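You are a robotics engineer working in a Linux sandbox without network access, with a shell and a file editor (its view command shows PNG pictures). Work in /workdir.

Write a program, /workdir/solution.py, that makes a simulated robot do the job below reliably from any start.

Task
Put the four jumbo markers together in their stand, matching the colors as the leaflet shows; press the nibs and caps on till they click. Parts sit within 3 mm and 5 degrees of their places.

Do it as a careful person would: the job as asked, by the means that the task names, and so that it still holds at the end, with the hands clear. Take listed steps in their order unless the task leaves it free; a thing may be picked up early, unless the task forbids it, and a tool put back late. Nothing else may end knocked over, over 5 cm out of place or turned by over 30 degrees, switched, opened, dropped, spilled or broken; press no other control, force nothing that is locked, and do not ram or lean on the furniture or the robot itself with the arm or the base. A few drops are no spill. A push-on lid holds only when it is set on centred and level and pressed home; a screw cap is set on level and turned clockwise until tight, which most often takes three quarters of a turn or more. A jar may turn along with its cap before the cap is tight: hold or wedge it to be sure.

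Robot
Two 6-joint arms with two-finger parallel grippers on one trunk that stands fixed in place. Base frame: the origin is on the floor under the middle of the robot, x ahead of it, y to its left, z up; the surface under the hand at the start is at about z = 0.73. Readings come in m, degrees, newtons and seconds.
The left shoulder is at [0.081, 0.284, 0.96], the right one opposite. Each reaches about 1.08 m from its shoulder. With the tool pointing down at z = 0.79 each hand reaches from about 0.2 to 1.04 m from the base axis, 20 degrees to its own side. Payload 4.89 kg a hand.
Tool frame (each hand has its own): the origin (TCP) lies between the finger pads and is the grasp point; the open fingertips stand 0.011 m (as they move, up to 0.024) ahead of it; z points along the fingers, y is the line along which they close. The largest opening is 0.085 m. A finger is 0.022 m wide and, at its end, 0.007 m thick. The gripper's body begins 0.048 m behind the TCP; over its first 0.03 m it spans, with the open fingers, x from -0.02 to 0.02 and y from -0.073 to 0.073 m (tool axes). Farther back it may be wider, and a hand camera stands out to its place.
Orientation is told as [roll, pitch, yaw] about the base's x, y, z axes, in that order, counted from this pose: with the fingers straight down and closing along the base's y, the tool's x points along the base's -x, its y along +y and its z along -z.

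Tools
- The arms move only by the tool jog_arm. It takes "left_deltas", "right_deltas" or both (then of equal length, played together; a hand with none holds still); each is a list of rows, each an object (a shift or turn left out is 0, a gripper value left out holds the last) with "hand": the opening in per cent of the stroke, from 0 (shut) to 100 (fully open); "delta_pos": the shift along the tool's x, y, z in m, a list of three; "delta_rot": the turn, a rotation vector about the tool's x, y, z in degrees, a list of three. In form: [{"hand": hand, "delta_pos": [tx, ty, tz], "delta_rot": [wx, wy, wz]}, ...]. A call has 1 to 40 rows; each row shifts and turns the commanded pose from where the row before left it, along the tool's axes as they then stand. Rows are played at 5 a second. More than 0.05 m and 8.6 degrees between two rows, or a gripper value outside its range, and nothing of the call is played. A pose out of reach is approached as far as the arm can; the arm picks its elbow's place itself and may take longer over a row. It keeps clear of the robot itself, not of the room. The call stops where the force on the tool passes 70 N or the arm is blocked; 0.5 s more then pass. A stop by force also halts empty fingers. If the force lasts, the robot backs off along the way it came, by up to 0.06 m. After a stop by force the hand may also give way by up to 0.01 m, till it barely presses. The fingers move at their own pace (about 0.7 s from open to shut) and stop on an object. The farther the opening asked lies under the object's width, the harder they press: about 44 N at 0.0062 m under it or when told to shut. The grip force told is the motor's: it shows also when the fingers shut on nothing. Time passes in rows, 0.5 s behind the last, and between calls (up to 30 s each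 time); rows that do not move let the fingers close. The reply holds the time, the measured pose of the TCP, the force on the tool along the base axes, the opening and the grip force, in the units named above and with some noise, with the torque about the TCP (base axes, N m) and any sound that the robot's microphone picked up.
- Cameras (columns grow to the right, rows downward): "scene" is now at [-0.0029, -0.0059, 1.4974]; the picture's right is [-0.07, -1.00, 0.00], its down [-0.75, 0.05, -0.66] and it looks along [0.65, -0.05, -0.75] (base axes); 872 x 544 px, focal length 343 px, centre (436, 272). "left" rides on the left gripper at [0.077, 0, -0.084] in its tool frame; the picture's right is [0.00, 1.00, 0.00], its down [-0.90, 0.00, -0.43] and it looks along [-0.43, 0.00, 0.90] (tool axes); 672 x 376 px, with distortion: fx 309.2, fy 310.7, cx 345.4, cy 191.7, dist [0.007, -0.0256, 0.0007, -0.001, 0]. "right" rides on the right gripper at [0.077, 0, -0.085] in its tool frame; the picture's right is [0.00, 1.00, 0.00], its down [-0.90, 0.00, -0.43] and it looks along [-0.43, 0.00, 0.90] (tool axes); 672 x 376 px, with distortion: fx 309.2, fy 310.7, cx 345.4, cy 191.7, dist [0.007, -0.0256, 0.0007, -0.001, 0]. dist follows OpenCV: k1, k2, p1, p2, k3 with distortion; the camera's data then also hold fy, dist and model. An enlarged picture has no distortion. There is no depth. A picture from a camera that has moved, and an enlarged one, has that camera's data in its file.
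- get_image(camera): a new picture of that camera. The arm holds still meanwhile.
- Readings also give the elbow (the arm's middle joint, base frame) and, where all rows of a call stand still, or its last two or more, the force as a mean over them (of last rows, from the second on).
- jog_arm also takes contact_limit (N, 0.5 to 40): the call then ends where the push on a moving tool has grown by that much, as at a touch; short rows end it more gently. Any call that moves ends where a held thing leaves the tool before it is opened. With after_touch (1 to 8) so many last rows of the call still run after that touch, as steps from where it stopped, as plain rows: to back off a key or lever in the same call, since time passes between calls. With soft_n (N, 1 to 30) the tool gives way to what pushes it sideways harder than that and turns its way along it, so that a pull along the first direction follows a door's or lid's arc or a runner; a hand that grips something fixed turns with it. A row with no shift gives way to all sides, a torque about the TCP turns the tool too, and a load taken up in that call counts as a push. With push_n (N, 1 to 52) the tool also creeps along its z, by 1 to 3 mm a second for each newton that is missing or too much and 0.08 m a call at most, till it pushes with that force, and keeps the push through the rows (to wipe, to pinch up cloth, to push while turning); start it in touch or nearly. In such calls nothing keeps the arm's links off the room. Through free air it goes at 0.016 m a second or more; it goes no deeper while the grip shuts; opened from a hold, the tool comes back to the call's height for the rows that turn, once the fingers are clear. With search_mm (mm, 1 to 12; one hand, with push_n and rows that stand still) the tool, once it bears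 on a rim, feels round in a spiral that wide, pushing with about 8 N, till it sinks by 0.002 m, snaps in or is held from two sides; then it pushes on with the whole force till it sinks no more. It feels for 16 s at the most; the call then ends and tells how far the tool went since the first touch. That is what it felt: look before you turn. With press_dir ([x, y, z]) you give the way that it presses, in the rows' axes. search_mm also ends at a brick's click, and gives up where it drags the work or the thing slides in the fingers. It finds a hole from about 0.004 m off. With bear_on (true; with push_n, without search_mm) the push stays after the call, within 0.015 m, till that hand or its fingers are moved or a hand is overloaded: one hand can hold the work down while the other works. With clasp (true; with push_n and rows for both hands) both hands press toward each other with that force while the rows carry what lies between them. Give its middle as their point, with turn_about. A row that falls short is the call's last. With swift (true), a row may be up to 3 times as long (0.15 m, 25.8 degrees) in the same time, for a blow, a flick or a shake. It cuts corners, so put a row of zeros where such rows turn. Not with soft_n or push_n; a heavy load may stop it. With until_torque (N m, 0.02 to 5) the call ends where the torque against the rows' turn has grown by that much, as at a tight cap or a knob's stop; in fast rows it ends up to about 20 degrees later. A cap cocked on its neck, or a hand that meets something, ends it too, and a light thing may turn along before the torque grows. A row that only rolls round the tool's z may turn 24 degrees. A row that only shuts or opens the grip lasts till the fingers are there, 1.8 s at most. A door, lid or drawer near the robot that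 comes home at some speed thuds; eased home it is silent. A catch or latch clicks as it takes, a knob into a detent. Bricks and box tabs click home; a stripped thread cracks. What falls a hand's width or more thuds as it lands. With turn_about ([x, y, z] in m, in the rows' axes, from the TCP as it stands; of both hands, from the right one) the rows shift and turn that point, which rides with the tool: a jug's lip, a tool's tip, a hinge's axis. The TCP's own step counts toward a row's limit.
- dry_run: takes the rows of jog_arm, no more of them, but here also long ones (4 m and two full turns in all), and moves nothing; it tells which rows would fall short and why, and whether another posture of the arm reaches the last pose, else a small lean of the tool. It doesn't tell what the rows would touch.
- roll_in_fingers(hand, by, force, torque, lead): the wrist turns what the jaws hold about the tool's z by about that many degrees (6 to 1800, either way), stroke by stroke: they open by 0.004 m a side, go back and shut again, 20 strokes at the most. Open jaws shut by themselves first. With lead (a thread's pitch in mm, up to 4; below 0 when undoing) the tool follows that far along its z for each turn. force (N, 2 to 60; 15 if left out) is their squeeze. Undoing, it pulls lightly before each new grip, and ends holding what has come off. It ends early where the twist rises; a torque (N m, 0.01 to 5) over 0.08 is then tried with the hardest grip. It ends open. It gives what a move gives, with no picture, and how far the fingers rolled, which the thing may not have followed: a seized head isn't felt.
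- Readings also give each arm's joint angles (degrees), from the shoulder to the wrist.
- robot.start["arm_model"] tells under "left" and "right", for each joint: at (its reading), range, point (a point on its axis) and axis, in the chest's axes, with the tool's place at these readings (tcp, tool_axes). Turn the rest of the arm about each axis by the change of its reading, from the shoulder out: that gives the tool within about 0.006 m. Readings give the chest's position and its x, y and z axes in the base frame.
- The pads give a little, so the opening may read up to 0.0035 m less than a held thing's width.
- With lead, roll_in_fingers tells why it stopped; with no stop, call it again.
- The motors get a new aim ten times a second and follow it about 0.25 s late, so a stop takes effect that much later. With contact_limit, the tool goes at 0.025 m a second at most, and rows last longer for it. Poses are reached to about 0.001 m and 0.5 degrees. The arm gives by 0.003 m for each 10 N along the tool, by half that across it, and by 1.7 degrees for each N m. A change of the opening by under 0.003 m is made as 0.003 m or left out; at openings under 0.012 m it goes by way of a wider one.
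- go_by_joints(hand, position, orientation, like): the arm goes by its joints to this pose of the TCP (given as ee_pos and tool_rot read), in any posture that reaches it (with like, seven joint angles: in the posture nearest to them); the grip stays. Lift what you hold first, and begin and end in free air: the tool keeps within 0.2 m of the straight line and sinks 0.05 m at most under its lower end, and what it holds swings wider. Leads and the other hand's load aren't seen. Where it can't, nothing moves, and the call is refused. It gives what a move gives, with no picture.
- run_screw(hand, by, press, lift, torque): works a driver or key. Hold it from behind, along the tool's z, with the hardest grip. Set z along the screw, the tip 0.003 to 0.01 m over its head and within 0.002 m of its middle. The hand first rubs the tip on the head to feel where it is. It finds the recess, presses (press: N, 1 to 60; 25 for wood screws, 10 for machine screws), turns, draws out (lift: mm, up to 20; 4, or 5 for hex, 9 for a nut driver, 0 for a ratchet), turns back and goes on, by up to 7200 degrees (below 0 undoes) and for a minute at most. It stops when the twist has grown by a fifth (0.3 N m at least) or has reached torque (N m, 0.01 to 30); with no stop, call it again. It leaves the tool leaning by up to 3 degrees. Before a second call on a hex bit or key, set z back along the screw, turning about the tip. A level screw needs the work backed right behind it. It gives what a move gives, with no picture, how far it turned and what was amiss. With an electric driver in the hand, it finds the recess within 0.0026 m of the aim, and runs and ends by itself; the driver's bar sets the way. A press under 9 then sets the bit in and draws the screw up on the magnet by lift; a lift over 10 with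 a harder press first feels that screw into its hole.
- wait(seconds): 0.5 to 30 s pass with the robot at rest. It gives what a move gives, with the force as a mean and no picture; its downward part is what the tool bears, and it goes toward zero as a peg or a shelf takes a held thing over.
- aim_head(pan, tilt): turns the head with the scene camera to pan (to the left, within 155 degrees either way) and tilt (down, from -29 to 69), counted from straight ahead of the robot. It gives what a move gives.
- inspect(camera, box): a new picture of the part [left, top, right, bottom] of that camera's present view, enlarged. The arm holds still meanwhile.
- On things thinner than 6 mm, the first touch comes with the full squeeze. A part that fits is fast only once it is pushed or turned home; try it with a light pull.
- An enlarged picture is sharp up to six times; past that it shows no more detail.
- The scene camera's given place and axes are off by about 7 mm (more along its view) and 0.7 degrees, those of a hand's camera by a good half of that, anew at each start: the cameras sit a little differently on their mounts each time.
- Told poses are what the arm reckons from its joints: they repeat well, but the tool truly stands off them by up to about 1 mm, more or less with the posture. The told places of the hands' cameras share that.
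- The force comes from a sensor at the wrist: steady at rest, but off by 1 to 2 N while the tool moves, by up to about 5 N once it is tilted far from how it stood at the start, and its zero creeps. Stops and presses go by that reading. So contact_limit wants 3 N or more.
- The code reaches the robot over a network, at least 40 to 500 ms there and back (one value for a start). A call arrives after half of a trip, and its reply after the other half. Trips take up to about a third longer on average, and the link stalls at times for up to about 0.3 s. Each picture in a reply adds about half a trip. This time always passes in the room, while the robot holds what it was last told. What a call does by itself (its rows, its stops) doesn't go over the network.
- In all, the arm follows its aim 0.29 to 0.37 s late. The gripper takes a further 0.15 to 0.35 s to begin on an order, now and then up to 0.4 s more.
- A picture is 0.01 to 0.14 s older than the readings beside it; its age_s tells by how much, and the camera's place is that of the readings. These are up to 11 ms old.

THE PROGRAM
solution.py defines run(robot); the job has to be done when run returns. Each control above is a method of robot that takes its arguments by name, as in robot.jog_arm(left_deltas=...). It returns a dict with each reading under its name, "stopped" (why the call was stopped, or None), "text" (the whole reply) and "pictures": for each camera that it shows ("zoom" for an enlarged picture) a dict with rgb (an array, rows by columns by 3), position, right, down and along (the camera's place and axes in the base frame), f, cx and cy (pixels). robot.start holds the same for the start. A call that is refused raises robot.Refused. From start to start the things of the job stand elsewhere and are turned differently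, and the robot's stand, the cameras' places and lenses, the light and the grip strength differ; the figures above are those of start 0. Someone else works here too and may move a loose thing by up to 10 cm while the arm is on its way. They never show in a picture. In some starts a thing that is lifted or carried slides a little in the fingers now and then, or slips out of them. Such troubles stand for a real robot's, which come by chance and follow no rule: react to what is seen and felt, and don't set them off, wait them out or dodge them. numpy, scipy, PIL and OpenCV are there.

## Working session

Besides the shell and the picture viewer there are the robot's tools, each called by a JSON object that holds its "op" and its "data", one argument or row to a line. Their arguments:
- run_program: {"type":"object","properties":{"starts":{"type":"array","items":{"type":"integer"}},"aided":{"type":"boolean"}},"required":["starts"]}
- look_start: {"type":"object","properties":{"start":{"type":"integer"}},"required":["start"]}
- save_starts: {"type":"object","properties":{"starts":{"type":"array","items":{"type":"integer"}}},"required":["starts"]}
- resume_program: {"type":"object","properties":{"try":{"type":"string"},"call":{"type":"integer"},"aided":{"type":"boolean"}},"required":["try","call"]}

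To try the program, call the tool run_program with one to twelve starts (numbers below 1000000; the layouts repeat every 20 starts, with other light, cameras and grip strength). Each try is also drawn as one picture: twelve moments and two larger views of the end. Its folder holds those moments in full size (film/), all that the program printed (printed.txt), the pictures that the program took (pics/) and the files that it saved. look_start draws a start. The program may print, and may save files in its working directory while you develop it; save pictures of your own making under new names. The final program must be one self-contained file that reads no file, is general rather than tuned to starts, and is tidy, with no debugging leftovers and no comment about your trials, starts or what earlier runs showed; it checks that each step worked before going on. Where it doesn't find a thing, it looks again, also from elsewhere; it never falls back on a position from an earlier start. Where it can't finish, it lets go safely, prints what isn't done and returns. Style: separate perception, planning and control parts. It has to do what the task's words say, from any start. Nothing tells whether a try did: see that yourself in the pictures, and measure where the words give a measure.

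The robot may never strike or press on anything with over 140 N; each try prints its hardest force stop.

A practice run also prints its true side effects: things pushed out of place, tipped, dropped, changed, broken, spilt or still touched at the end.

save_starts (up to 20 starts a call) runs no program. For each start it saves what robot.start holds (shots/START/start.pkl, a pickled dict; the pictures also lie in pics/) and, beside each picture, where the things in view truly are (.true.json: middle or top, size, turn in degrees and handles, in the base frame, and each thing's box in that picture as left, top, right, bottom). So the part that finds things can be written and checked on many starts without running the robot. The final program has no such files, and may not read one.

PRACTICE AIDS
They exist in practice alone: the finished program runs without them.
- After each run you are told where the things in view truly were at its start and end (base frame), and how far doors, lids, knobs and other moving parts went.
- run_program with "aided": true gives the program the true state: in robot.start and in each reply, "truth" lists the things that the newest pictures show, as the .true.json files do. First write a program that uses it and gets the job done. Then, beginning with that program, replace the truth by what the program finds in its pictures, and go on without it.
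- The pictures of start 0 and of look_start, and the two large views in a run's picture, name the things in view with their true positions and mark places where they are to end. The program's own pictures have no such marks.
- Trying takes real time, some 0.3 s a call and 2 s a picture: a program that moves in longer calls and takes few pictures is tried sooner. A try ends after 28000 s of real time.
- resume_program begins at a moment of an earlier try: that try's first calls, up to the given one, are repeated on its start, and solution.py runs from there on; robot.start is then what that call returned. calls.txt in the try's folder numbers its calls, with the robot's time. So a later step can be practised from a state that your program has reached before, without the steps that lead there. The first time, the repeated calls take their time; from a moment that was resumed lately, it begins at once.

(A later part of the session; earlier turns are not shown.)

```bash
cd /workdir && cat src/d_plan.py
```

```text
# ======================================================================================
# Planning
# ======================================================================================

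STROKE, TIP = 0.085, 0.011  # the widest opening, and half the width of a finger
TOOL_DOWN = np.diag([-1.0, 1.0, -1.0])
TRAVEL_ROOM, GRASP_ROOM = 12 * MM, 1.2 * MM
GOOD_BITE, LEAST_BITE = 3.5 * MM, 1.5 * MM
PLAYS = (14 * MM, 9 * MM, 5.5 * MM)  # how much wider than a part the fingers open, the roomiest first
ROLLS, DRAGS = np.arange(0.004, 0.033, 0.004), np.geomspace(0.025, 0.33, 8)  # how far a part may be nudged


def room_around(solid):
    """For each cell of a grid, how far it is from the solid ones; below 0 within them."""
    outside, inside = (ndimage.distance_transform_edt(cells) - 0.5 for cells in (~solid, solid))
    return np.where(solid, -inside, outside) * CELL if solid.any() else np.ones(solid.shape)


class Board:
    """The board with its stand and racks, the clutter around it, and the parts last seen on it."""

    def __init__(self, frame, slots, heights, cloth):
        self.slots = slots
        self.place(frame)
        levels = np.arange(0, WALL + CELL, CELL)
        self.wall_room = np.maximum(room_around(heights[..., None] > levels), -CELL / 2)
        self.heap_room = room_around(ndimage.binary_dilation(cloth, iterations=3)[..., None] & (levels < HEAP))
        self.covered = ndimage.binary_erosion((heights > 0) | cloth, iterations=3, border_value=1)
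        self.leaflet = None  # the two ends of its foot, once a hand's camera has shown them
        self.done = dict.fromkeys(COLOURS, 0)  # how many parts each marker has
        self.loose = {}  # (name, colour): Sighting

    def place(self, frame):
        self.frame, self.yaw = frame, azimuth(frame.axes[:, 0])
        self.markers = {colour: Pose(frame.to_world([0, y, 0]), UP) for colour, y in self.slots.items()}

    def level(self, height):
        return self.frame.origin[2] + height

    def floor(self, point, margin):
        """The level of what lies under this point, with everything grown by the margin."""
        x, y, _ = self.frame.to_local(point)
        return next(box[4] for box in (STAND, *RACKS, MAT, TABLE)
                    if max(box[0] - x, x - box[1], box[2] - y, y - box[3]) < margin)

    def nearest_hole(self, point):
        """The bottom of the rack's hole that is nearest to this point."""
        holes = self.frame.to_world([(RACK_X, y, MAT_LEVEL) for y in ROW])
        return holes[np.linalg.norm(holes - point, axis=1).argmin()]

    def in_rack(self, pose):
        return pose.axis[2] > 0.95 and np.linalg.norm(pose.foot - self.nearest_hole(pose.foot)) < 0.01

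    def has_room(self, kind, pose):
        """Whether a part could be here without cutting through the stand, a rack or a marker."""
        spine = pose.at(np.linspace(kind.radius, kind.length - kind.radius, 12)[:, None])
        return self.in_rack(pose) or Obstacles(self, self.loose).clearance(spine, np.zeros(12)) > 0

    def cells(self, points):
        return np.clip((self.frame.to_local(points) - MAP_CORNER) / CELL, 0, np.array(self.wall_room.shape) - 1)

    def heap(self):
        """Points throughout the room that the heap of cloth may take up."""
        return self.frame.to_world(MAP_CORNER + CELL * np.argwhere(self.heap_room < 0))

    def carve_heap(self, view):
        """Take from the heap what this view shows to be free."""
        solid = self.heap_room < 0
        solid[solid.copy()] = may_be_cloth(view, self.heap())
        self.heap_room = room_around(solid)

    def leaflet_gaps(self, points):
        """How far the points are in front of the leaflet's face, and how far beyond its nearer side."""
        if self.leaflet is None:
            return np.ones((2, len(points)))
        way, offsets = self.leaflet[1] - self.leaflet[0], points - self.leaflet.mean(axis=0)
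        face = sight_line(azimuth(way) + 90, LEAFLET_LEAN)
        return offsets @ face - MM, np.abs(offsets @ unit(way)) - np.linalg.norm(way) / 2

    def is_cluttered(self, point):
        row, column, _ = np.round(self.cells(point)).astype(int)
        return self.covered[row, column] or self.frame.to_local(point)[0] < MAP_LOW[0] - 0.07

    def still_loose(self, colour):
        return STEPS[self.done[colour]:]

    def marker_solids(self, without=()):
        return [(marker_pieces(self.done[colour]), pose) for colour, pose in self.markers.items()
                if colour not in without]

    def forget_around(self, point):
        self.loose = {key: part for key, part in self.loose.items() if np.linalg.norm(part.pose.foot - point) > 0.1}

    def neighbours(self, part):
        """The other parts that lie close beside this one, the nearest first."""
        def spine(sighting):
            return sighting.pose.at(np.linspace(0, KINDS[sighting.name].length, 8)[:, None])
        gaps = {key: np.linalg.norm(spine(other)[:, None] - spine(part), axis=2).min()
                for key, other in self.loose.items() if other is not part and not self.in_rack(other.pose)}
        return [key for key in sorted(gaps, key=gaps.get) if gaps[key] < 0.05]

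    def hands_for(self, point):
        """The hands that may work at this point, the nearer first."""
        y = self.frame.to_local(point)[1]
        return sorted((hand for hand, side in HANDS.items() if side * y > -0.12), key=lambda hand: -HANDS[hand] * y)


class Obstacles:
    """Everything on the table as boxes, cylinders, the leaflet and the clutter maps, but for the things left out.

    The map of walls is coarse: it holds for the fingertips only if `strict`, and never in front of the leaflet.
    The hand's outline above the fingers and the heap's are both drawn wide, so those two may overlap a little.
    """

    def __init__(self, board, without=(), strict=False):
        self.board, self.strict, self.with_heap = board, strict, "heap" not in without
        grown = np.array([-1, 1, -1, 1, 0]) * MM
        boxes = np.array([TABLE] + [grown + box for box in (MAT, STAND, *STOPS, *RACKS)])
        self.low = np.column_stack([boxes[:, [0, 2]], np.full(len(boxes), -1.0)])
        self.high = boxes[:, [1, 3, 4]]
        peg = [(True, [(0, PEG_RADIUS / MM), (PEG_HEIGHT / MM, PEG_RADIUS / MM)])]
        solids = [(peg, Pose(board.frame.to_world([PEG_X, y, MAT_LEVEL]), UP)) for y in ROW]
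        solids += [(KINDS[part.name].pieces, part.pose) for key, part in board.loose.items() if key not in without]
        solids += board.marker_solids(without)
        rods = [(pose.at((c[0][0] + c[-1][0]) / 2 * MM), pose.axis, (c[-1][0] - c[0][0]) / 2 * MM,
                 (max(r for _, r in c) + 1) * MM) for pieces, pose in solids for _, c in pieces]
        self.middles, self.axes, self.halves, self.radii = map(np.array, zip(*rods))

    def clearance(self, centres, radii):
        """The least gap between these spheres and anything else."""
        local = self.board.frame.to_local(centres)[:, None]
        out = np.maximum(self.low - local, local - self.high)
        boxes = np.linalg.norm(np.maximum(out, 0), axis=2) + np.minimum(out.max(axis=2), 0)
        along = centres @ self.axes.T - (self.middles * self.axes).sum(axis=1)
        squares = (centres ** 2).sum(axis=1)[:, None] - 2 * centres @ self.middles.T + (self.middles ** 2).sum(axis=1)
        across = np.sqrt(np.maximum(squares - along ** 2, 0)) - self.radii
        along = np.abs(along) - self.halves
        rods = np.hypot(np.maximum(across, 0), np.maximum(along, 0)) + np.minimum(np.maximum(across, along), 0)
        cells, (before, beside) = self.board.cells(centres).T, self.board.leaflet_gaps(centres)
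        walls, heap = (ndimage.map_coordinates(room, cells, order=1, mode="nearest")
                       for room in (self.board.wall_room, self.board.heap_room))
        walls += (radii < 0.008) * np.where(beside < 0, 1, 0 if self.strict else 2 * CELL)
        heap += np.minimum(radii, (0.8 if self.strict else 1.5) * CELL) if self.with_heap else 1
        gaps = [boxes.min(axis=1), rods.min(axis=1), np.maximum(before, beside), walls, heap]
        return (np.min(gaps, axis=0) - radii).min()


def tool_axes(yaw, tilt=0.0, roll=0.0):
    """Fingers down, then tilted (above 0 the camera's side goes down) and turned about the vertical."""
    return turn("ZYX", [yaw, -tilt, roll]) @ TOOL_DOWN


def tool_angles(axes):
    return Rotation.from_matrix(axes @ TOOL_DOWN).as_euler("ZYX", degrees=True) * (1, -1, 1)


def tip_reach(opening):
    """How far the fingertips stand ahead of the TCP: they swing forward as they close."""
    return np.sqrt(0.0575 ** 2 - (opening / 2 - 0.0057) ** 2) - 0.033


def finger_points(opening):
    """Points on the surface of each finger, in the tool's frame."""
    outline = [(0, 0), (0, 3.7), (0, 7.5), (5, 0), (5, 11), (10, 0), (10, 13.5), (16, 0), (16, 14), (23, 0),
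               (23, 15), (30, 0), (30, 15.5), (37, 0), (37, 17)]  # mm back from the tip and out from the pad
    return np.array([[(x, side * (opening / 2 + out * MM), tip_reach(opening) - back * MM)
                      for x in np.linspace(-TIP, TIP, 4) for back, out in outline] for side in (1, -1)])


def hand_spheres(opening, load=None):
    """The gripper, and the (kind, pose) that it holds, as rows of x, y, z, radius in the tool's frame."""
    tip, inner = tip_reach(opening), opening / 2
    spheres = [(*point, 0) for point in finger_points(opening).reshape(-1, 3)]
    spheres += [(x, side * (inner + 0.018), tip - back, 0.015) for side in (1, -1)
                for x in (-0.007, 0.007) for back in (0.05, 0.062)]
    spheres += [(0, side * 0.045, z, 0.022) for side in (1, -1) for z in (-0.06, -0.08)]
    spheres += [(0, 0, z, 0.044) for z in (-0.09, -0.115, -0.14, -0.17, -0.2)]
    spheres += [(0.083, 0, -0.096, 0.024), (0.055, 0, -0.115, 0.022)]  # the camera and its bracket
    spheres += [(-0.04, 0, z, 0.032) for z in (-0.097, -0.123)]
    if load:
        kind, pose = load
        spheres += [(*pose.at(h), kind.radius) for h in np.linspace(0.5 * kind.radius, kind.length - kind.radius, 6)]
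    return np.array(spheres, float)


def arm_posture(hand, tool):
    """The yaw that the arm's joints add up to, and its links as spheres; None where it can't get there."""
    side, pointing = HANDS[hand], tool.axes[:, 2]
    base, wrist = np.array([0.06, 0.42 * side, 0.96]), tool.origin - 0.242 * pointing
    radius = np.linalg.norm((wrist - base)[:2])
    if radius < 0.17:
        return None
    yaw = azimuth(wrist - base) + side * np.degrees(np.arcsin(0.134 / radius))
    outward = side * heading(yaw + 90)
    link = unit(np.cross(pointing, heading(yaw + 90)))
    knuckle = wrist - 0.1 * link
    forearm = knuckle + 0.134 * outward
    span = np.linalg.norm(forearm - base)
    twist = np.degrees(np.arctan2(-link @ tool.axes[:, 1], -link @ tool.axes[:, 0]))
    if not 0.165 < span < 0.805 or abs(twist) > 172 or (forearm - base) @ heading(yaw) < 0.04:
        return None
    along = (span ** 2 + 0.425 ** 2 - 0.392 ** 2) / (2 * span)
    way = (forearm - base) / span
    elbow = base + along * way + np.sqrt(0.425 ** 2 - along ** 2) * np.cross(way, heading(yaw + 90))
    centres = [wrist, wrist - 0.025 * pointing, knuckle, (knuckle + forearm) / 2, *np.linspace(forearm, elbow, 6)]
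    return yaw + twist, np.column_stack([centres, np.full(len(centres), 0.066)])


def clearance(hand, tool, spheres, obstacles):
    """The least gap between the arm with its hand and anything else; far below 0 if out of reach."""
    posture = arm_posture(hand, tool)
    if posture is None:
        return -1.0
    centres = np.concatenate([tool.to_world(spheres[:, :3]), posture[1][:, :3]])
    return obstacles.clearance(centres, np.concatenate([spheres[:, 3], posture[1][:, 3]]))


def line(hand, start, goal, step, swing):
    """Frames from just after start to goal; a wide turn goes the way round that the wrist allows."""
    first, last = (np.array([*tool.origin, *tool_angles(tool.axes)]) for tool in (start, goal))
    change, postures = last - first, [arm_posture(hand, tool) for tool in (start, goal)]
    joints = postures[1][0] - postures[0][0] if all(postures) and abs(wrap(change[3])) > 10 else 0.0
    change[3] = joints + wrap(change[3] - joints)
    count = int(np.ceil(max(np.linalg.norm(change[:3]) / step, np.linalg.norm(change[3:]) / swing, 1)))
    return [Frame(x[:3], tool_axes(*x[3:])) for x in np.linspace(first, first + change, count + 1)[1:]]


def is_clear(hand, start, corners, spheres, obstacles):
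    """Whether the way through these corners keeps its distance, as far as its two ends allow."""
    tight = [clearance(hand, tool, spheres, obstacles) for tool in (start, corners[-1])]
    for a, b in zip([start] + corners, corners):
        for tool in line(hand, a, b, 0.015, 6):
            allowed = [gap + 0.15 * np.linalg.norm(tool.origin - end.origin)
                       for gap, end in zip(tight, (start, corners[-1]))]
            if clearance(hand, tool, spheres, obstacles) < min(TRAVEL_ROOM, *allowed) - MM:
                return False
    return tight[1] > 0


def routes(hand, start, goal, spheres, obstacles):
    """Free ways from start to goal as lists of corners: straight, or up, across and down."""
    def over(tool, z, upright):
        return Frame(np.array([*tool.origin[:2], z]), tool_axes(tool_angles(tool.axes)[0]) if upright else tool.axes)

    high, ways = max(start.origin[2], goal.origin[2]), [[goal]]
    for rise, upright in itertools.product((0, 0.03, 0.06, 0.1, 0.15, 0.22), (False, True)):
        corners = [over(tool, high + rise, upright) for tool in (start, goal) if high + rise - tool.origin[2] > 0.005]
        ways += [corners + [goal]] if corners and (rise or not upright) else []
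    return (way for way in ways if is_clear(hand, start, way, spheres, obstacles))


@dataclass
class Grasp:
    """A way to take a part, told relative to the part so that it can follow a better measurement."""
    kind: Kind
    width: float  # of the part between the pads
    play: float  # how much wider the fingers open
    height: float  # of the point on the part's axis that the pads take
    depth: float  # how far below that point they reach
    yaw: float  # from the part's own azimuth; for a standing part, from the base's x
    tilt: float = 0.0
    roll: float = 0.0
    aside: float = 0.0  # level, across the line along which the fingers close

    @property
    def opening(self):
        return self.width + self.play

    def tool(self, pose):
        standing = abs(pose.axis[2]) > 0.9
        yaw = self.yaw + (0 if standing else azimuth(pose.axis))
        lowest = np.array([TIP * np.clip(self.tilt / 20, -1, 1), 0, tip_reach(self.width)])
        axes, beside = tool_axes(yaw, self.tilt, self.roll), np.array([self.aside, 0, self.depth])
        return Frame(pose.at(self.height) - axes @ (lowest + beside @ tool_axes(0, self.tilt)), axes)

    def ready(self, pose):
        """Where the hand waits above the part."""
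        above = max(pose.foot[2], pose.at(self.kind.length)[2]) - pose.at(self.height)[2]
        return self.tool(pose).shifted(UP * max(0.045, above + 0.03))

    def held(self, pose, tool):
        """The part's pose in the tool's frame, once the pads have centred it."""
        pose = pose.moved_by(tool.inverse())
        axis = unit(pose.axis * ((0, 1, 0) if abs(pose.axis[1]) > 0.7 else (1, 0, 1)))
        return Pose(pose.at(self.height) * (1, 0, 1) - self.height * axis, axis)

    def bite(self, pose):
        """How long a piece of the part's widest section lies well within the pads; a poor bite squeezes it out."""
        x, _, z = self.tool(pose).to_local(pose.at(np.arange(*self.kind.widest, MM)[:, None])).T
        rim = self.width / 10
        return np.sum((np.abs(x) < TIP - rim) & (z < tip_reach(self.width) - rim)) * MM

    def is_free(self, hand, pose, obstacles):
        tool, spheres = self.tool(pose), hand_spheres(self.opening)
        return all(clearance(hand, tool.shifted(UP * rise), spheres, obstacles) > GRASP_ROOM
                   for rise in (0, 0.005, 0.012, 0.02, 0.03, 0.045))


def direct_grasps(kind, pose, board):
    """Grasps from which the part can be set upright on its marker, the best first."""
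    width, lean = 2 * kind.radius, angle_between(pose.axis, UP)
    if pose.axis[2] > 0.9:
        return [Grasp(kind, width, play, max(kind.grip, 0.014), 0.01, board.yaw + yaw)
                for play in PLAYS for yaw in (0, 30, -30, 60, -60, 90, -90)]
    return [Grasp(kind, width, play, kind.grip, kind.radius - 2 * MM, yaw, hold - lean)
            for play in PLAYS for yaw in (0, 6, -6) for hold in (45, 55, 35, 62) if abs(hold - lean) < 60]


def other_grasps(kind, pose, board):
    """Grasps that only serve to lay the part down where there is more room, the best first."""
    width, depth = 2 * kind.radius, kind.radius - 2 * MM
    if abs(pose.axis[2]) > 0.9:
        return [Grasp(kind, width, play, kind.length / 2, 0.008, board.yaw + yaw, tilt)
                for play in PLAYS for tilt in (-55, 35) for yaw in range(-120, 121, 30)]
    heights = np.interp((0.5, 0.25, 0.75, 0, 1), (0, 1), kind.widest)
    sides = [Grasp(kind, width, play, height, depth - abs(roll) / 57 * (width + play + 0.012) / 2, yaw, tilt, roll)
             for rolls in ((0,), (7, -7), (13, -13)) for height in heights for play in PLAYS
             for tilt in (0, -25, 25, -45) for roll in rolls for yaw in (0, 180)]
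    ends = [Grasp(kind, kind.length, play, kind.length / 2, depth, yaw, tilt, aside=aside * MM)
            for tilt in (0, -12, 12, -25, 25, -45) for play in PLAYS for yaw in (90, -90)
            for aside in np.array([0, 4, -4]) + np.clip(0.45 * tilt, -9, 9)
            if kind.length + play < STROKE]
    return sides + ends


def tool_for(held, goal, yaw):
    """The tool frame that brings a part held so (in the tool's frame) to the goal pose."""
    in_hand = np.degrees(np.arctan2(-held.axis[0], -held.axis[2]))
    wanted = np.degrees(np.arctan2(goal.axis @ heading(yaw), goal.axis[2]))
    axes = tool_axes(yaw, wrap(in_hand - wanted) if abs(held.axis[1]) < 0.7 else 0)
    axes = Rotation.align_vectors([goal.axis], [axes @ held.axis])[0].as_matrix() @ axes
    return Frame(goal.foot - axes @ held.foot, axes)


def seating_yaws(hand, kind, held, colour, board):
    """The yaws with which a part held so can be brought down on its marker."""
    obstacles, spheres = Obstacles(board, [colour]), hand_spheres(2 * kind.radius + PLAYS[0])
    for yaw in board.yaw - HANDS[hand] * np.array([0, 20, -20, 40, -40, 60]):
        tool = tool_for(held, Pose(board.markers[colour].at(kind.seat), UP), yaw)
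        if all(clearance(hand, tool.shifted(UP * rise), spheres, obstacles) > 3 * MM for rise in (0, 0.04, 0.1)):
            yield yaw


def lay_downs(hand, grasp, held, board):
    """Tool frames that lay a held part on a free spot of the mat, where it can be taken anew."""
    kind, obstacles, spheres = grasp.kind, Obstacles(board), hand_spheres(grasp.opening)
    for y, way in itertools.product((0.22, 0.15, 0.29, 0.08, 0.0), (0, -45, 45, -90, 90)):
        axis = heading(board.yaw + way)
        middle = board.frame.to_world([-0.125, y * HANDS[hand], MAT_LEVEL + kind.radius])
        pose = Pose(middle - axis * kind.length / 2, axis)
        spine = pose.at(np.linspace(0, kind.length, 8)[:, None]) + 0.012 * UP
        if obstacles.clearance(spine, np.zeros(8)) < kind.radius + 0.011:
            continue
        if not direct_grasps(kind, pose, board)[0].is_free(hand, pose, obstacles):
            continue
        for rise, yaw in itertools.product((0, 3 * MM, 6 * MM), (0, 180)):
            tool = tool_for(held, pose, azimuth(axis) + yaw).shifted(UP * rise)
            if angle_between(tool.axes[:, 2], -UP) < 62 and clearance(hand, tool, spheres, obstacles) > 0:
                yield tool
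                break


def pick_plans(part, board, strict=True):
    """(hand, grasp, whether it leads straight to the marker) for a loose part, the best first."""
    kind, obstacles = KINDS[part.name], Obstacles(board, [(part.name, part.colour)], strict)
    for direct, grasps in ((True, direct_grasps), (False, other_grasps)):
        for hand, grasp in itertools.product(board.hands_for(part.pose.at(kind.grip)), grasps(kind, part.pose, board)):
            firm = direct or grasp.bite(part.pose) > (GOOD_BITE if strict else LEAST_BITE)
            if firm and grasp.is_free(hand, part.pose, obstacles):
                held = grasp.held(part.pose, grasp.tool(part.pose))
                onward = (seating_yaws(hand, kind, held, part.colour, board) if direct
                          else lay_downs(hand, grasp, held, board))
                if next(onward, None) is not None:
                    yield hand, grasp, direct


@dataclass
class Nudge:
    """Moving a lying part with the fingertips bearing on its top: rolling it aside, or dragging it along."""
    kind: Kind
    side: float  # where the tips overhang it and it rolls to: 1 is to the left of its axis, -1 to the right
    aside: float = 0.0
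    along: float = 0.0

    @property
    def opening(self):
        return max(np.ptp(self.kind.widest) - 0.035, 0)

    def way(self, pose):
        return self.side * heading(azimuth(pose.axis) + 90)

    def result(self, pose):
        return Pose(pose.foot + self.aside * self.way(pose) + self.along * heading(azimuth(pose.axis)), pose.axis)

    def strokes(self, pose, yaw):
        """(tool, shift) for each stroke. A rolling part goes half as far as the tips, and makes room for them."""
        way, axes, gone = self.way(pose), tool_axes(azimuth(pose.axis) + yaw), 0.0
        top = pose.at(np.mean(self.kind.widest)) + (self.kind.radius + tip_reach(self.opening)) * UP
        while gone < self.aside + MM:
            behind = min(self.kind.radius + gone, 2 * TIP) - 1.5 * MM
            tool = Frame(top + (gone + TIP - behind) * way, axes)
            advance = min(behind - 1.5 * MM, self.aside + 2 * MM - gone)
            yield tool, self.result(pose).foot - pose.foot if self.along else 2 * advance * way
            gone += advance


def nudge_plans(part, board, asides=ROLLS, alongs=DRAGS):
    """(hand, nudge, yaw) that bring a lying part to where it can be taken: rolls first, then drags."""
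    kind, pose, key = KINDS[part.name], part.pose, (part.name, part.colour)
    heights, left = np.linspace(*kind.widest, 9)[:, None], heading(azimuth(pose.axis) + 90)
    strict, obstacles = Obstacles(board, [key], strict=True), Obstacles(board, [key])

    def openness(side):
        return strict.clearance(pose.at(heights) + 0.01 * (side * left + UP), np.zeros(9))

    def is_unhindered(nudge):
        spine = nudge.result(pose).at(heights)
        same_floor = board.floor(spine[4], -5 * MM) == board.floor(pose.at(heights[4]), 0)
        return same_floor and obstacles.clearance(spine, np.zeros(9)) > kind.radius - 3 * MM

    def has_room(hand, nudge, yaw):
        tools = (tool.shifted(share * shift) for tool, shift in nudge.strokes(pose, yaw)
                 for share in np.linspace(0, 1, 9))
        least = -2 * MM if abs(nudge.side) == 1 else MM  # tips that keep to one side miss what touches the other
        return all(clearance(hand, tool, hand_spheres(nudge.opening), obstacles) > least for tool in tools)

    def frees_it(nudge):
        moved = Sighting(*key, nudge.result(pose), 0)
        return any(pick_plans(moved, board)) or nudge.along and any(nudge_plans(moved, board, ROLLS[1::2], ()))

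    sides = sorted((1, -1), key=lambda side: -openness(side))
    rolls = [[Nudge(kind, side, aside=aside) for aside in asides] for side in sides]
    drags = [[Nudge(kind, 0, along=sign * along) for along in alongs] for sign in (1, -1)]
    nudges = [nudge for series in rolls + drags for nudge in itertools.takewhile(is_unhindered, series)]
    for nudge in sorted(nudges, key=lambda nudge: abs(nudge.along)) if abs(pose.axis[2]) < 0.1 else ():
        variants = [replace(nudge, side=side) for side in (0, 0.5, -0.5, sides[0])] if nudge.along else [nudge]
        ways = [way for way in itertools.product(board.hands_for(pose.foot), variants, (90, -90)) if has_room(*way)]
        if ways and frees_it(nudge):
            yield from ways


def put_last(count, plans):
    """The same plans, with so many of the first ones put last."""
    first = list(itertools.islice(plans, count))
    return itertools.chain(plans, first[::-1])


def press_yaws(hand, point, opening, colour, board):
    """The yaws with which the fingertips can bear down on this point of a marker."""
    obstacles, spheres = Obstacles(board, [colour]), hand_spheres(opening)
    for yaw in board.yaw - HANDS[hand] * np.array([0, 30, -30, 60, 90]):
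        tool = Frame(point + UP * tip_reach(opening), tool_axes(yaw))
        if all(clearance(hand, tool.shifted(UP * rise), spheres, obstacles) > 3 * MM for rise in (-0.008, 0.04)):
            yield yaw


def is_framed(points, half_width):
    """Whether a hand's camera has these points (in its frame) in a wide enough view, clear of the open fingers."""
    right, down = (points[:, :2] / np.maximum(points[:, 2:], 0.01)).T
    centred = abs(right.mean()) < min(0.6, 1 - half_width) and 0.56 * half_width - 0.58 < down.mean() < 0.25
    return centred and np.all((np.abs(down) < 0.55) & ((down < 0.12) | (np.abs(right) < 0.27)))


def viewpoints(hand, now, mount, points, ways, distance, width, obstacles):
    """Tool frames from which the hand's camera sees so wide a patch around the points, from one of these directions."""
    spheres, yaw, middle = hand_spheres(STROKE), tool_angles(now.axes)[0], points.mean(axis=0)
    for way in ways:
        if obstacles.clearance(middle + way * np.linspace(0.004, distance, 40)[:, None], np.zeros(40)) < 4 * MM:
            continue
        options, eye = [], middle + distance * way
        for angles in itertools.product(obstacles.board.yaw + np.arange(-120, 121, 15), range(-45, 46, 15)):
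            axes = tool_axes(*angles)
            camera = Frame(eye, axes @ mount.axes)
            if is_framed(camera.to_local(points), width / distance / 2):
                squint = 1 + way @ camera.axes[:, 2]
                effort = abs(angles[0] - yaw) + 0.5 * abs(angles[0]) + abs(angles[1]) + 60 * squint
                options.append((effort, Frame(eye - axes @ mount.origin, axes)))
        for _, tool in sorted(options, key=lambda option: option[0])[:12]:
            if clearance(hand, tool, spheres, obstacles) > TRAVEL_ROOM:
                yield tool
```

```bash
cd /workdir && sed -n 266,280p runs/054_start704/log.txt | cut -c1-330; grep -n "^6[12][0-9]" runs/054_start704/calls.txt | cut -c1-200; cat dev/z_debug.py | head -80
```

```text
1013.7 #594      r [-17.1  83.8 104.7] [-0.6 45.3  0.3] F [-0.8  0.5  1.7] w 19.6 []  []
1026.2 #603   seating 600 [-0.2 84.1  0.3] lean [-0.4  0.4] proud 0.48 true (0.0, 0)
1026.2 #603  == yellow cap 0
1038.1 #609   seen 606 yca 0.98; gca 0.65
1038.1 #609   seen 609 yca 0.77; gca 0.93
1038.1 #609   orient yellow cap [ -71.8 -421.1  -36.2] az 178 lean 90.1 0.86 err [-0.6 -0.5  0.9] tilt 90 [(606, 'head', 0.06), (609, 'foot', nan)]
1055.5 #613   pick right w 20 play 14 h 18 yaw 0 tilt -45 roll 0.0
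1055.5 #614   refine 614 [ -71.7 -420.8  -36. ] az 178 lean 89.9 moved [0.  0.2 0.3] 0.96 err [-0.6 -0.3  1.1] tilt 90
1068.6 #620   picked w 19.6 g 50
1072.2 #622      r [ -65.3 -236.3   92.3] [-106.9   -8.1    0.2] F [-0.8  0.6 -0.1] w 0.0 [] stopped in row 12 (right hand): the held thing left the tool; the comm []
1072.2 #622  SETBACK it slipped out of the fingers
1075.1 #623      r [ -65.2 -236.   132.6] [-106.9   -8.1    0.2] F [-0.7  0.6  0. ] w 0.0 ['contac']  ['heard: thud, thud, thud']
1075.1 #623  == green cap 0
1087.9 #630   seen 627 gca 0.88
1087.9 #630   seen 630 gca 0.88
610:610 1040.0 s dry_run
611:611 1042.2 s jog_arm
612:612 1051.2 s jog_arm
613:613 1055.5 s jog_arm
614:614 1055.9 s inspect
615:615 1057.7 s jog_arm
616:616 1059.5 s jog_arm
617:617 1061.0 s jog_arm
618:618 1064.6 s jog_arm
619:619 1066.4 s jog_arm
620:620 1068.6 s jog_arm
621:621 1069.0 s dry_run
622:622 1072.2 s jog_arm
623:623 1075.1 s jog_arm
624:624 1075.5 s dry_run
625:625 1077.7 s jog_arm
626:626 1079.9 s jog_arm
627:627 1080.2 s inspect
628:628 1080.9 s dry_run
629:629 1087.9 s jog_arm


# ---------------- dev wrapper (not part of the final program)
import time as _time, pickle as _pickle, traceback as _tb
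np.set_printoptions(precision=1, suppress=True, linewidth=200)
_D = dict(job=None, n=0, calls=0, truth={}, views={}, depth=0, tag='')
def _log(*a):
    t = _D['job'].link.readings['t'] if _D['job'] else 0
    with open('log.txt', 'a') as f: print(f"{t:6.1f} #{_D['calls']:<4}", *a, file=f)
_NAMES = dict(barrel='jumbo barrel', core='ink core', nib='jumbo nib', cap='jumbo cap')
def _true(name, colour):
    return _D['truth'].get(f'{colour} {_NAMES[name]}')
def _err(name, colour, pose):
    t = _true(name, colour)
    return '' if t is None or t['call'] < _D['calls'] - 1 else f"err {(pose.at(KINDS[name].length / 2) - t['centre']) * 1000} tilt {t['tilt']}"
def _b(p): return _D['job'].board.frame.to_local(p) * 1000
def _ps(pose): return f"{_b(pose.foot)} az {azimuth(pose.axis):.0f} lean {angle_between(pose.axis, UP):.1f}"
def _wrap(owner, name, after=None, before=None):
    old = getattr(owner, name) if owner else globals()[name]
    def new(*a, **k):
        if before: before(*a, **k)
        r = old(*a, **k)
        if after: after(r, *a, **k)
        return r
    setattr(owner, name, new) if owner else globals().__setitem__(name, new)
def _called(r, link, control, **k):
    _D['calls'] += 1
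    t = r.get('truth')
    if t is not None and r.get('pictures'):
        for x in (t['things'] if isinstance(t, dict) else t): _D['truth'][x['name']] = dict(x, call=_D['calls'])
    extra = [l[:150] for l in r['text'].split('\n') if 'out of reach' in l or not l.startswith(('left', 'right', 'chest', 'head', 't:', 'truth'))]
    if control == 'dry_run':
        if 'short' in r['text']: _log('  dry', r['text'][:200])
    elif control == 'jog_arm':
        h = 'left' if 'left_deltas' in k else 'right'
        if _D['depth'] or r['stopped'] or extra:
            a = _D['job'].arms[h]
            _log('   ', h[0], _b(a.tool.origin) if _D['job'].board else '', tool_angles(a.tool.axes), 'F', a.force, 'w %.1f' % (a.width * 1000), [x[:6] for x in k if 'deltas' not in x], (r['stopped'] or '')[:70].replace('the force on the tool changed', 'touch'), [e for e in extra if not e.startswith('stopped')])
_wrap(Link, 'call', _called)
def _looked(v, arm, target, width):
    v.n = _D['calls']; _D['views'][v.n] = dict(camera=(v.camera.origin, v.camera.axes), tool=(arm.tool.origin, arm.tool.axes), width=arm.width, hand=arm.hand)
_wrap(Arm, 'look', _looked)
def _draw(tag, views, models):
    for v in views:
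        im = np.clip(v.rgb, 0, 255) / 255; im = (im ** 0.7 * 255).astype(np.uint8).copy()
        im[cv2.morphologyEx(v.hidden.astype(np.uint8), cv2.MORPH_GRADIENT, np.ones((2, 2))) > 0] = (255, 128, 0)
        for pieces, pose in models:
            p, n = colour_edges(v, pieces, pose)
            for u in v.project(p)[::2]: cv2.circle(im, tuple(np.round(u * 16).astype(int)), 10, (255, 255, 255), -1, cv2.LINE_AA, 4)
        cv2.putText(im, f'{v.n} {tag}', (5, 20), 0, 0.6, (255, 255, 0), 2)
        cv2.imwrite(f'o_{v.n:04d}_{tag.split()[0]}.jpg', im[..., ::-1], [1, 85])
def _deep(d):
    def f(*a, **k): _D['depth'] += d
    return f
for _n in ('feed', 'ease'):
    _wrap(Arm, _n, _deep(-1), lambda arm, *a, _n=_n: (_log('  ' + _n, *[np.round(x, 4) for x in a]), _deep(1)()))
_wrap(Job, '__init__', lambda r, job, robot: _D.update(job=job))
_wrap(Job, 'find_board', lambda r, job: _log('board', job.board.frame.origin * 1000, job.board.yaw))
_wrap(None, 'calibrate', lambda r, s, *a: _log('cal', [len(o) for _, _, o in s], r[0].origin * 1000, r[1].origin * 1000, 'res %.2f' % (r[2] * 1000)))
def _noted(seen, job, view):
    _log(' seen', view.n, '; '.join(f"{c[0]}{n[:2]} {p.share:.2f}" for (n, c), p in seen.items()))
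    for (n, c), p in seen.items():
        t = _true(n, c)
        if t and np.linalg.norm(p.pose.at(KINDS[n].length / 2) - t['centre']) > 0.005: _log('   !! wrong', n, c, _ps(p.pose), _err(n, c, p.pose))
    _draw('seen', [view], [(KINDS[n].pieces, p.pose) for (n, c), p in seen.items()])
_wrap(Job, 'note_parts', _noted)
def _oriented(p, views, parts, board):
    k = KINDS[p.name]
    hol = [(v.n, e, np.round(np.array(hollowness(v, p.colour, q), float), 2).item()) for v in views for e, q in (('foot', p.pose), ('head', p.pose.flipped(k.length))) if angle_between(v.camera.origin - q.foot, -q.axis) < 75] if p.name == 'cap' else ''
    _log(' orient', p.colour, p.name, _ps(p.pose), '%.2f' % p.share, _err(p.name, p.colour, p.pose), hol); _draw('orient', views, [(k.pieces, p.pose)])
    _D.setdefault('orient', []).append(([v.n for v in views], p.name, p.colour, p.pose.foot, p.pose.axis))
_wrap(None, 'orient', _oriented)
def _refined(p, views, part, board, level=0):
    if len(views) == 1 and part.share:
        _log(' refine', views[0].n, _ps(p.pose), 'moved', (p.pose.at(KINDS[p.name].grip) - part.pose.at(KINDS[p.name].grip)) * 1000, '%.2f' % p.share, _err(p.name, p.colour, p.pose)); _draw('ready', views, [(KINDS[p.name].pieces, p.pose)])
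_wrap(None, 'refine', _refined)
_wrap(Job, 'pick', lambda r, job, p, g: _log(' picked w %.1f g %.0f' % (job.arm.width * 1000, job.arm.reading('grasp_force'))), lambda job, p, g: _log(' pick', job.arm.hand, f'w {g.width*1000:.0f} play {g.play*1000:.0f} h {g.height*1000:.0f} yaw {g.yaw:.0f} tilt {g.tilt:.0f} roll {g.roll}'))
def _inhand(r, view, tool, colour, kind, held):
    name = [n for n in KINDS if KINDS[n] is kind][0]; w = r[0].moved_by(tool); o = held.moved_by(tool)
    _log(' held', view.n, 'foot change', (w.foot - o.foot) * 1000, 'axis', np.degrees(w.axis - o.axis), '%.2f' % r[1], _err(name, colour, w)); _draw('held', [view], [(kind.pieces, w)])
```

View /workdir/runs/054_start704/film.png

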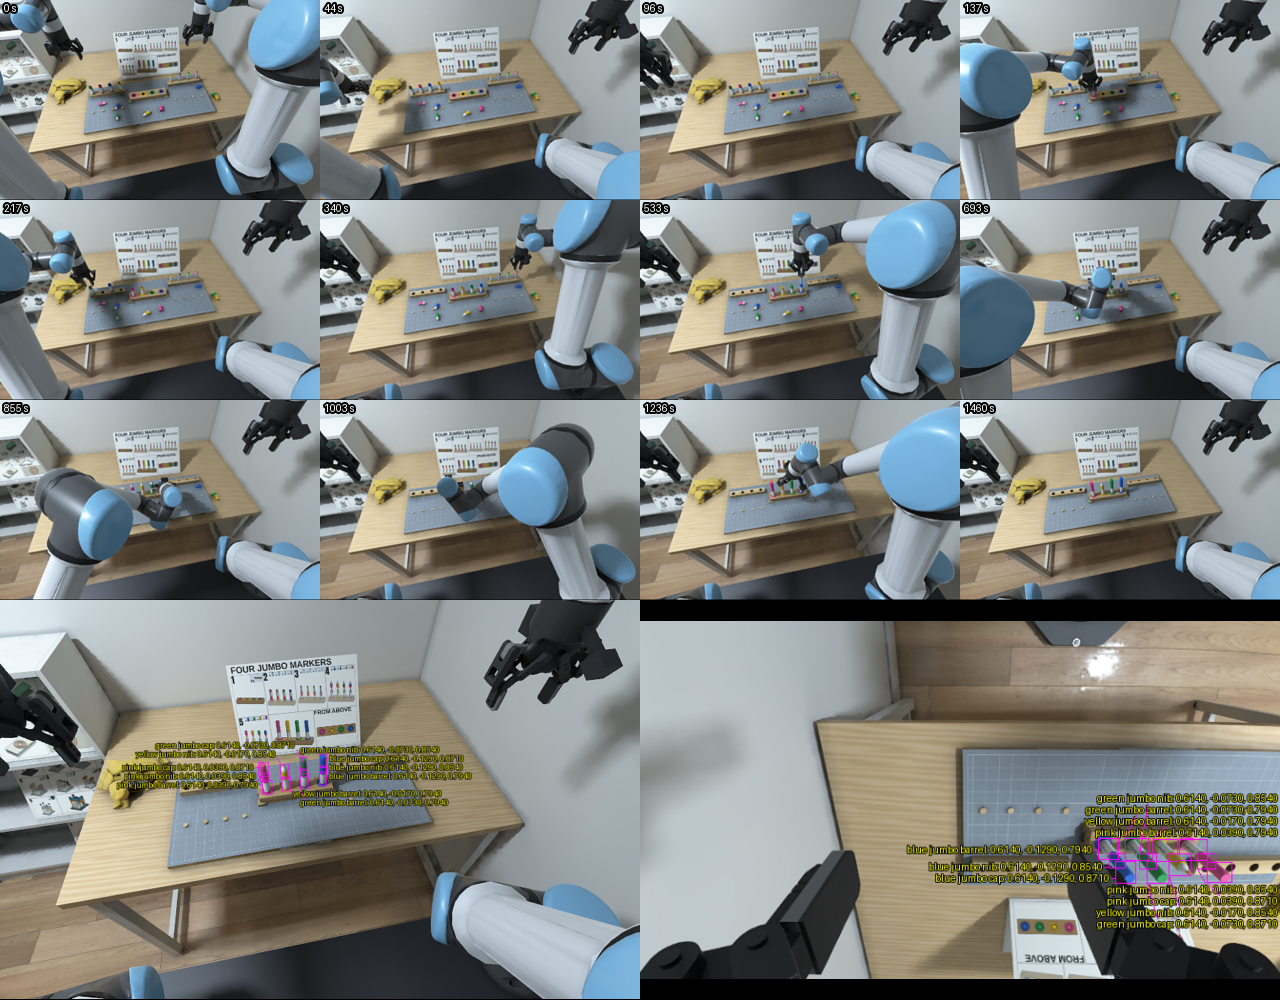

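```bash
cd /workdir && for d in runs/0[1-5]*_start*; do if [ -f $d/log.txt ] && grep -q "slipped" $d/printed.txt 2>/dev/null; then n=$(grep -c slipped $d/printed.txt); e=$(tail -1 $d/printed.txt | cut -c1-40); grep -B1 "SETBACK it slipped" $d/log.txt | grep "left the tool" | tr -s ' ' | sed -E 's/ F .*//' | while read l; do echo "$(basename $d) $(grep slipped $d/printed.txt | head -1 | cut -d: -f1) | $l | $e"; done; fi; done | cut -c1-170
```

```text
016_start222 yellow nib | 731.1 #403 l [-125.1 71.6 67.1] [-92.6 -24.6 -0.3] | All four markers are put together.
016_start237 yellow core | 311.3 #231 r [ 26. 29.1 207.6] [-0.7 -0.1 -0.3] | Not done: yellow core, yellow nib, yello
016_start238 pink nib | 491.0 #331 l [-148.4 220. 47.2] [ -0.1 -24.7 -0.2] | All four markers are put together.
023_start331 yellow cap | 924.2 #638 r [ -15.7 -410.8 182.7] [137.7 -41.3 0. ] | All four markers are put together.
023_start332 pink cap | 1447.5 #941 r [-64.6 4.5 183.2] [ 82.4 -18.1 0. ] | All four markers are put together.
023_start333 blue nib | 953.1 #561 l [-128.8 228.1 147.7] [ 11.6 -44.8 0.5] | All four markers are put together.
023_start333 blue nib | 1398.7 #819 r [ -14.4 -140.9 157.8] [23.5 29.6 0.4] | All four markers are put together.
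023_start337 pink barrel | 69.7 #52 l [ 24.1 84.7 170.8] [-0.6 0.2 -0.1] | All four markers are put together.
023_start339 pink nib | 572.4 #369 l [ 20.3 341.1 42.4] [165.8 -44.9 -0.2] | All four markers are put together.
042_start401 blue barrel | 404.5 #244 l [-127.9 220.6 47. ] [179.8 -0.4 -0.2] | yellow core: the fingers met something o
042_start413 yellow cap | 1262.9 #639 r [ -67.2 -143.2 111.6] [-41.5 -0.7 -0.1] | yellow cap: it slipped out of the finger
044_start403 blue barrel | 352.9 #225 l [ 26. 125.3 67.1] [-87.3 -24.1 0. ] | yellow core: it isn't where it was seen 
044_start403 blue barrel | 401.3 #252 l [ 18.2 198.4 31.7] [106.1 -45.2 -12.9] | yellow core: it isn't where it was seen 
044_start412 blue core | 616.1 #389 r [ -79.3 -217.4 42.6] [ -0.2 -45.2 0.3] | blue core: it slipped out of the fingers
049_start440 blue barrel | 218.3 #161 l [ 31.1 -42.4 135.3] [-0.1 -0. 0. ] | All four markers are put together.
049_start448 blue barrel | 191.5 #129 l [ 39.6 12.5 128.2] [ 0.5 -0. 0.1] | Not done: yellow barrel, yellow core, ye
054_start704 yellow cap | 1072.2 #622 r [ -65.3 -236.3 92.3] [-106.9 -8.1 0.2] | Not done: yellow cap.
054_start707 pink core | 320.3 #212 r [ 70.4 -328.5 208.3] [-0.2 -0.3 0.3] | All four markers are put together.
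054_start710 blue nib | 748.8 #461 l [ 14.6 415.9 146.8] [ 94.5 -44.9 0.2] | All four markers are put together.
054_start713 pink barrel | 98.7 #69 l [ 24.8 82.9 169.3] [0.1 0.9 0.2] | All four markers are put together.
```

```bash
cd /workdir && cat dev/load.py; cat src/a_head.py
```

```text
import sys,json,glob,types,pickle,numpy as np,cv2,time
from PIL import Image
src=''.join(open(f).read() for f in sorted(glob.glob('/workdir/src/*.py')))
open('/tmp/sol.py','w').write(src); sys.path.insert(0,'/tmp'); sys.dont_write_bytecode=True
import sol
from sol import *
def pic(png,meta=None):
    d=dict(meta or json.load(open(png[:-4]+'.json')))
    for k in ('position','right','down','along'): d[k]=np.array(d[k],float)
    d['rgb']=np.array(Image.open(png).convert('RGB')); return d
class Try:
    def __init__(s,d):
        s.d=d; s.g={}; s.p=pickle.load(open(d+'/dbg.pkl','rb')); o,a,sl=s.p['board']
        p=pic(sorted(glob.glob(d+'/pics/*_scene.png'))[-1]); v=View(p,camera_frame(p)); st,_=stand_from_rings(next(find_rings(v,0.777)))
        s.files=dict(zip(sorted(s.p['views']),sorted(glob.glob(d+'/pics/*_zoom.png'),key=lambda f:int(f.split('/')[-1].split('_')[0]))[-len(s.p['views']):]))
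        s.heights,s.cloth=clutter_map(v,st); s.board=Board(Frame(o,a),sl,s.heights,s.cloth)
    def tool(s,n): return Frame(*s.p['views'][n]['tool'])
    def gains(s,h):
        if h not in s.g: s.g[h]=white_balance(s.view(min(n for n,m in s.p['views'].items() if m['hand']==h),False),s.board.frame)
        return s.g[h]
    def view(s,n,wb=True):
        m=s.p['views'][n]; v=View(pic(s.files[n]),Frame(*m['camera']),s.gains(m['hand']) if wb else 1.0); v.n=n
        return v.without(hulls=s.tool(n).to_world(finger_points(min(m['width'],STROKE))))
def show(v,models,tag=''):
    im=((np.clip(v.rgb,0,255)/255)**0.7*255).astype(np.uint8).copy()
    im[cv2.morphologyEx(v.hidden.astype(np.uint8),cv2.MORPH_GRADIENT,np.ones((2,2)))>0]=(255,128,0)
    for pieces,pose in models:
        for u in v.project(colour_edges(v,pieces,pose)[0])[::2]: cv2.circle(im,tuple(np.round(u*16).astype(int)),10,(255,255,255),-1,cv2.LINE_AA,4)
    cv2.putText(im,f'{v.n} {tag}',(5,20),0,0.6,(255,255,0),2); return im
def montage(ims,cols,sc=0.7,out='/tmp/m.png'):
    ims=[cv2.resize(i,None,fx=sc,fy=sc,interpolation=cv2.INTER_AREA) for i in ims]
    h=max(i.shape[0] for i in ims); w=max(i.shape[1] for i in ims)
    M=np.zeros((h*((len(ims)+cols-1)//cols),w*cols,3),np.uint8)
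    for k,i in enumerate(ims): M[k//cols*h:k//cols*h+i.shape[0],k%cols*w:k%cols*w+i.shape[1]]=i
    Image.fromarray(M).save(out)
np.set_printoptions(precision=1,suppress=True,linewidth=170)
"""Put four jumbo markers together in their stand: barrels, ink cores, nibs, caps.

The file has five parts: the kit's dimensions, perception, planning, control and the job.
Lengths are in metres and angles in degrees, in the robot's base frame unless said otherwise.
"""
import collections
import contextlib
import copy
import itertools
import re
from dataclasses import dataclass, replace

import cv2
import numpy as np
from scipy import ndimage
from scipy.optimize import least_squares
from scipy.spatial.transform import Rotation

# ======================================================================================
# The kit, and a little geometry
# ======================================================================================

MM = 0.001
UP = np.array([0.0, 0.0, 1.0])
HANDS = {"left": 1, "right": -1}
COLOURS = ("pink", "yellow", "green", "blue")
STEPS = ("barrel", "core", "nib", "cap")  # the leaflet's order


@dataclass
class Kind:
    """A kind of part: a solid of revolution, and how it goes into its marker."""
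    pieces: list  # convex pieces from foot to head: (is coloured, [(height, radius), ...] in mm)
    grip: float  # height over the foot at which it is held
    seat: float  # height of its foot over the stand's top when it is in place
    mouth: float  # the same, when it rests on the rim that it has to pass
    clicks: bool
    release: float = 0.0  # how far short of its seat the fingers have to let go of it

    @property
    def length(self):
        return self.pieces[-1][1][-1][0] * MM

    @property
    def racked(self):
        return not self.clicks

    @property
    def radius(self):
        return max(r for _, circles in self.pieces for _, r in circles) * MM

    @property
    def widest(self):
        """The heights between which it has its full radius."""
        heights = [h * MM for _, circles in self.pieces for h, r in circles if r * MM == self.radius]
        return heights[0], heights[-1]


KINDS = {
    "barrel": Kind([(True, [(0, 9), (1, 10), (30, 10)]), (False, [(30, 10), (70, 10)]),
                    (True, [(70, 10), (78, 10)]), (True, [(78, 7.5), (85, 7.5)])],
                   grip=0.070, seat=-0.025, mouth=0.0, clicks=False),
    "core": Kind([(True, [(0, 4), (1.5, 5.2), (8.8, 5.2)]), (False, [(8.8, 5.2), (79.2, 5.2)]),
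                  (True, [(79.2, 5.2), (86.5, 5.2), (88, 4)])],
                 grip=0.080, seat=-0.017, mouth=0.060, clicks=False, release=0.009),
    "nib": Kind([(True, [(0, 10), (24, 10)]), (False, [(24, 7.5), (30, 7.5), (40, 3.6)]),
                 (True, [(40, 2.6), (44, 2.6), (48, 1)])],
                grip=0.012, seat=0.053, mouth=0.060, clicks=True),
    "cap": Kind([(True, [(0, 10), (32, 10), (34, 8.5)])],
                grip=0.018, seat=0.077, mouth=0.083, clicks=True),
}
NECK, NECK_RADIUS = (0.024, 0.030), 0.0075  # the nib's white neck above its sleeve
RING_RADIUS, RING_HEIGHT, HOLE_RADIUS, PITCH = 0.018, 0.0006, 0.0105, 0.056
RING = [(True, [(RING_HEIGHT / MM, RING_RADIUS / MM)])]

# The board that carries the stand, measured from the middle of the stand's top.
TABLE_LEVEL, MAT_LEVEL, RACK_LEVEL = -0.047, -0.030, -0.006
TABLE = (-2.0, 2.0, -2.0, 2.0, TABLE_LEVEL)  # x from, x to, y from, y to, top
MAT = (-0.185, 0.135, -0.370, 0.370, MAT_LEVEL)
MAT_COLOUR = np.array([0.92, 1.0, 1.025])  # its bluish grey, as red to green to blue
STAND = (-0.026, 0.026, -0.112, 0.112, 0.0)
STOPS = [(-0.033, 0.033, 0.096, 0.120, MAT_LEVEL + 0.011), (-0.033, 0.033, -0.120, -0.096, MAT_LEVEL + 0.011)]
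RACKS = [(0.052, 0.088, 0.140, 0.350, RACK_LEVEL), (0.052, 0.088, -0.350, -0.140, RACK_LEVEL)]
ROW = [side * (0.161 + k * PITCH) for side in (1, -1) for k in range(4)]
RACK_X, PEG_X, PEG_RADIUS, PEG_HEIGHT = 0.070, -0.060, 0.007, 0.005
LEAFLET_WIDTH, LEAFLET_LEAN = 0.42, 30  # the leaflet is a tent card behind the board
TABLE_HINT = 0.73  # about where the table is, until the hands' cameras have measured it


def unit(v):
    return v / np.linalg.norm(v, axis=-1, keepdims=True)


def turn(axis, degrees):
    return Rotation.from_euler(axis, degrees, degrees=True).as_matrix()


def heading(degrees):
    return turn("z", degrees)[:, 0]


def sight_line(towards, elevation):
    return heading(towards) * np.cos(np.radians(elevation)) + UP * np.sin(np.radians(elevation))


def azimuth(v):
    return np.degrees(np.arctan2(v[1], v[0]))


def wrap(degrees):
    return (degrees + 180.0) % 360.0 - 180.0


def angle_between(a, b):
    return np.degrees(np.arccos(np.clip(unit(a) @ unit(b), -1, 1)))


def basis(axis):
    """Columns x, y, z with z along the axis and y level."""
    side = np.cross(UP, axis)
    y = unit(side) if np.linalg.norm(side) > 1e-3 else unit(np.cross(axis, [1.0, 0, 0]))
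    return np.column_stack([np.cross(y, axis), y, axis])


@dataclass
class Frame:
    """An origin and three axes (the columns of a matrix)."""
    origin: np.ndarray
    axes: np.ndarray

    def to_world(self, points):
        return self.origin + np.asarray(points) @ self.axes.T

    def to_local(self, points):
        return (np.asarray(points) - self.origin) @ self.axes

    def shifted(self, shift):
        return Frame(self.origin + shift, self.axes)

    def then(self, other):
        return Frame(self.to_world(other.origin), self.axes @ other.axes)

    def inverse(self):
        return Frame(-self.origin @ self.axes, self.axes.T)


@dataclass
class Pose:
    """Where a solid of revolution is: the middle of its foot, and the way to its head."""
    foot: np.ndarray
    axis: np.ndarray

    def at(self, height):
        return self.foot + height * self.axis

    def flipped(self, length):
        return Pose(self.at(length), -self.axis)

    def moved_by(self, frame):
        return Pose(frame.to_world(self.foot), frame.axes @ self.axis)


def joint_height(kind):
    """The height over the stand's top (mm) from which a part shows when it is in place."""
    return (kind.seat if kind.clicks else kind.mouth) / MM


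def marker_pieces(steps_done):
    """What shows of a marker after so many steps, with heights counted from the stand's top."""
    pieces, ceiling = [], np.inf
    for kind in [KINDS[name] for name in STEPS[:steps_done]][::-1]:
        pieces = clip_pieces(kind.pieces, kind.seat / MM, joint_height(kind), ceiling) + pieces
        ceiling = min(ceiling, joint_height(kind))
    return RING + pieces


def marker_top(steps_done):
    return marker_pieces(steps_done)[-1][1][-1][0] * MM


def clip_pieces(pieces, lift, low, high):
    """The pieces, lifted and cut to the heights between low and high (all in mm)."""
    kept = []
    for coloured, circles in pieces:
        heights, radii = (np.array(circles, float) + (lift, 0)).T
        if min(heights[-1], high) - max(heights[0], low) > 0.5:
            cut = np.unique(np.clip(heights, low, high))
            kept.append((coloured, list(zip(cut, np.interp(cut, heights, radii)))))
    return kept
```

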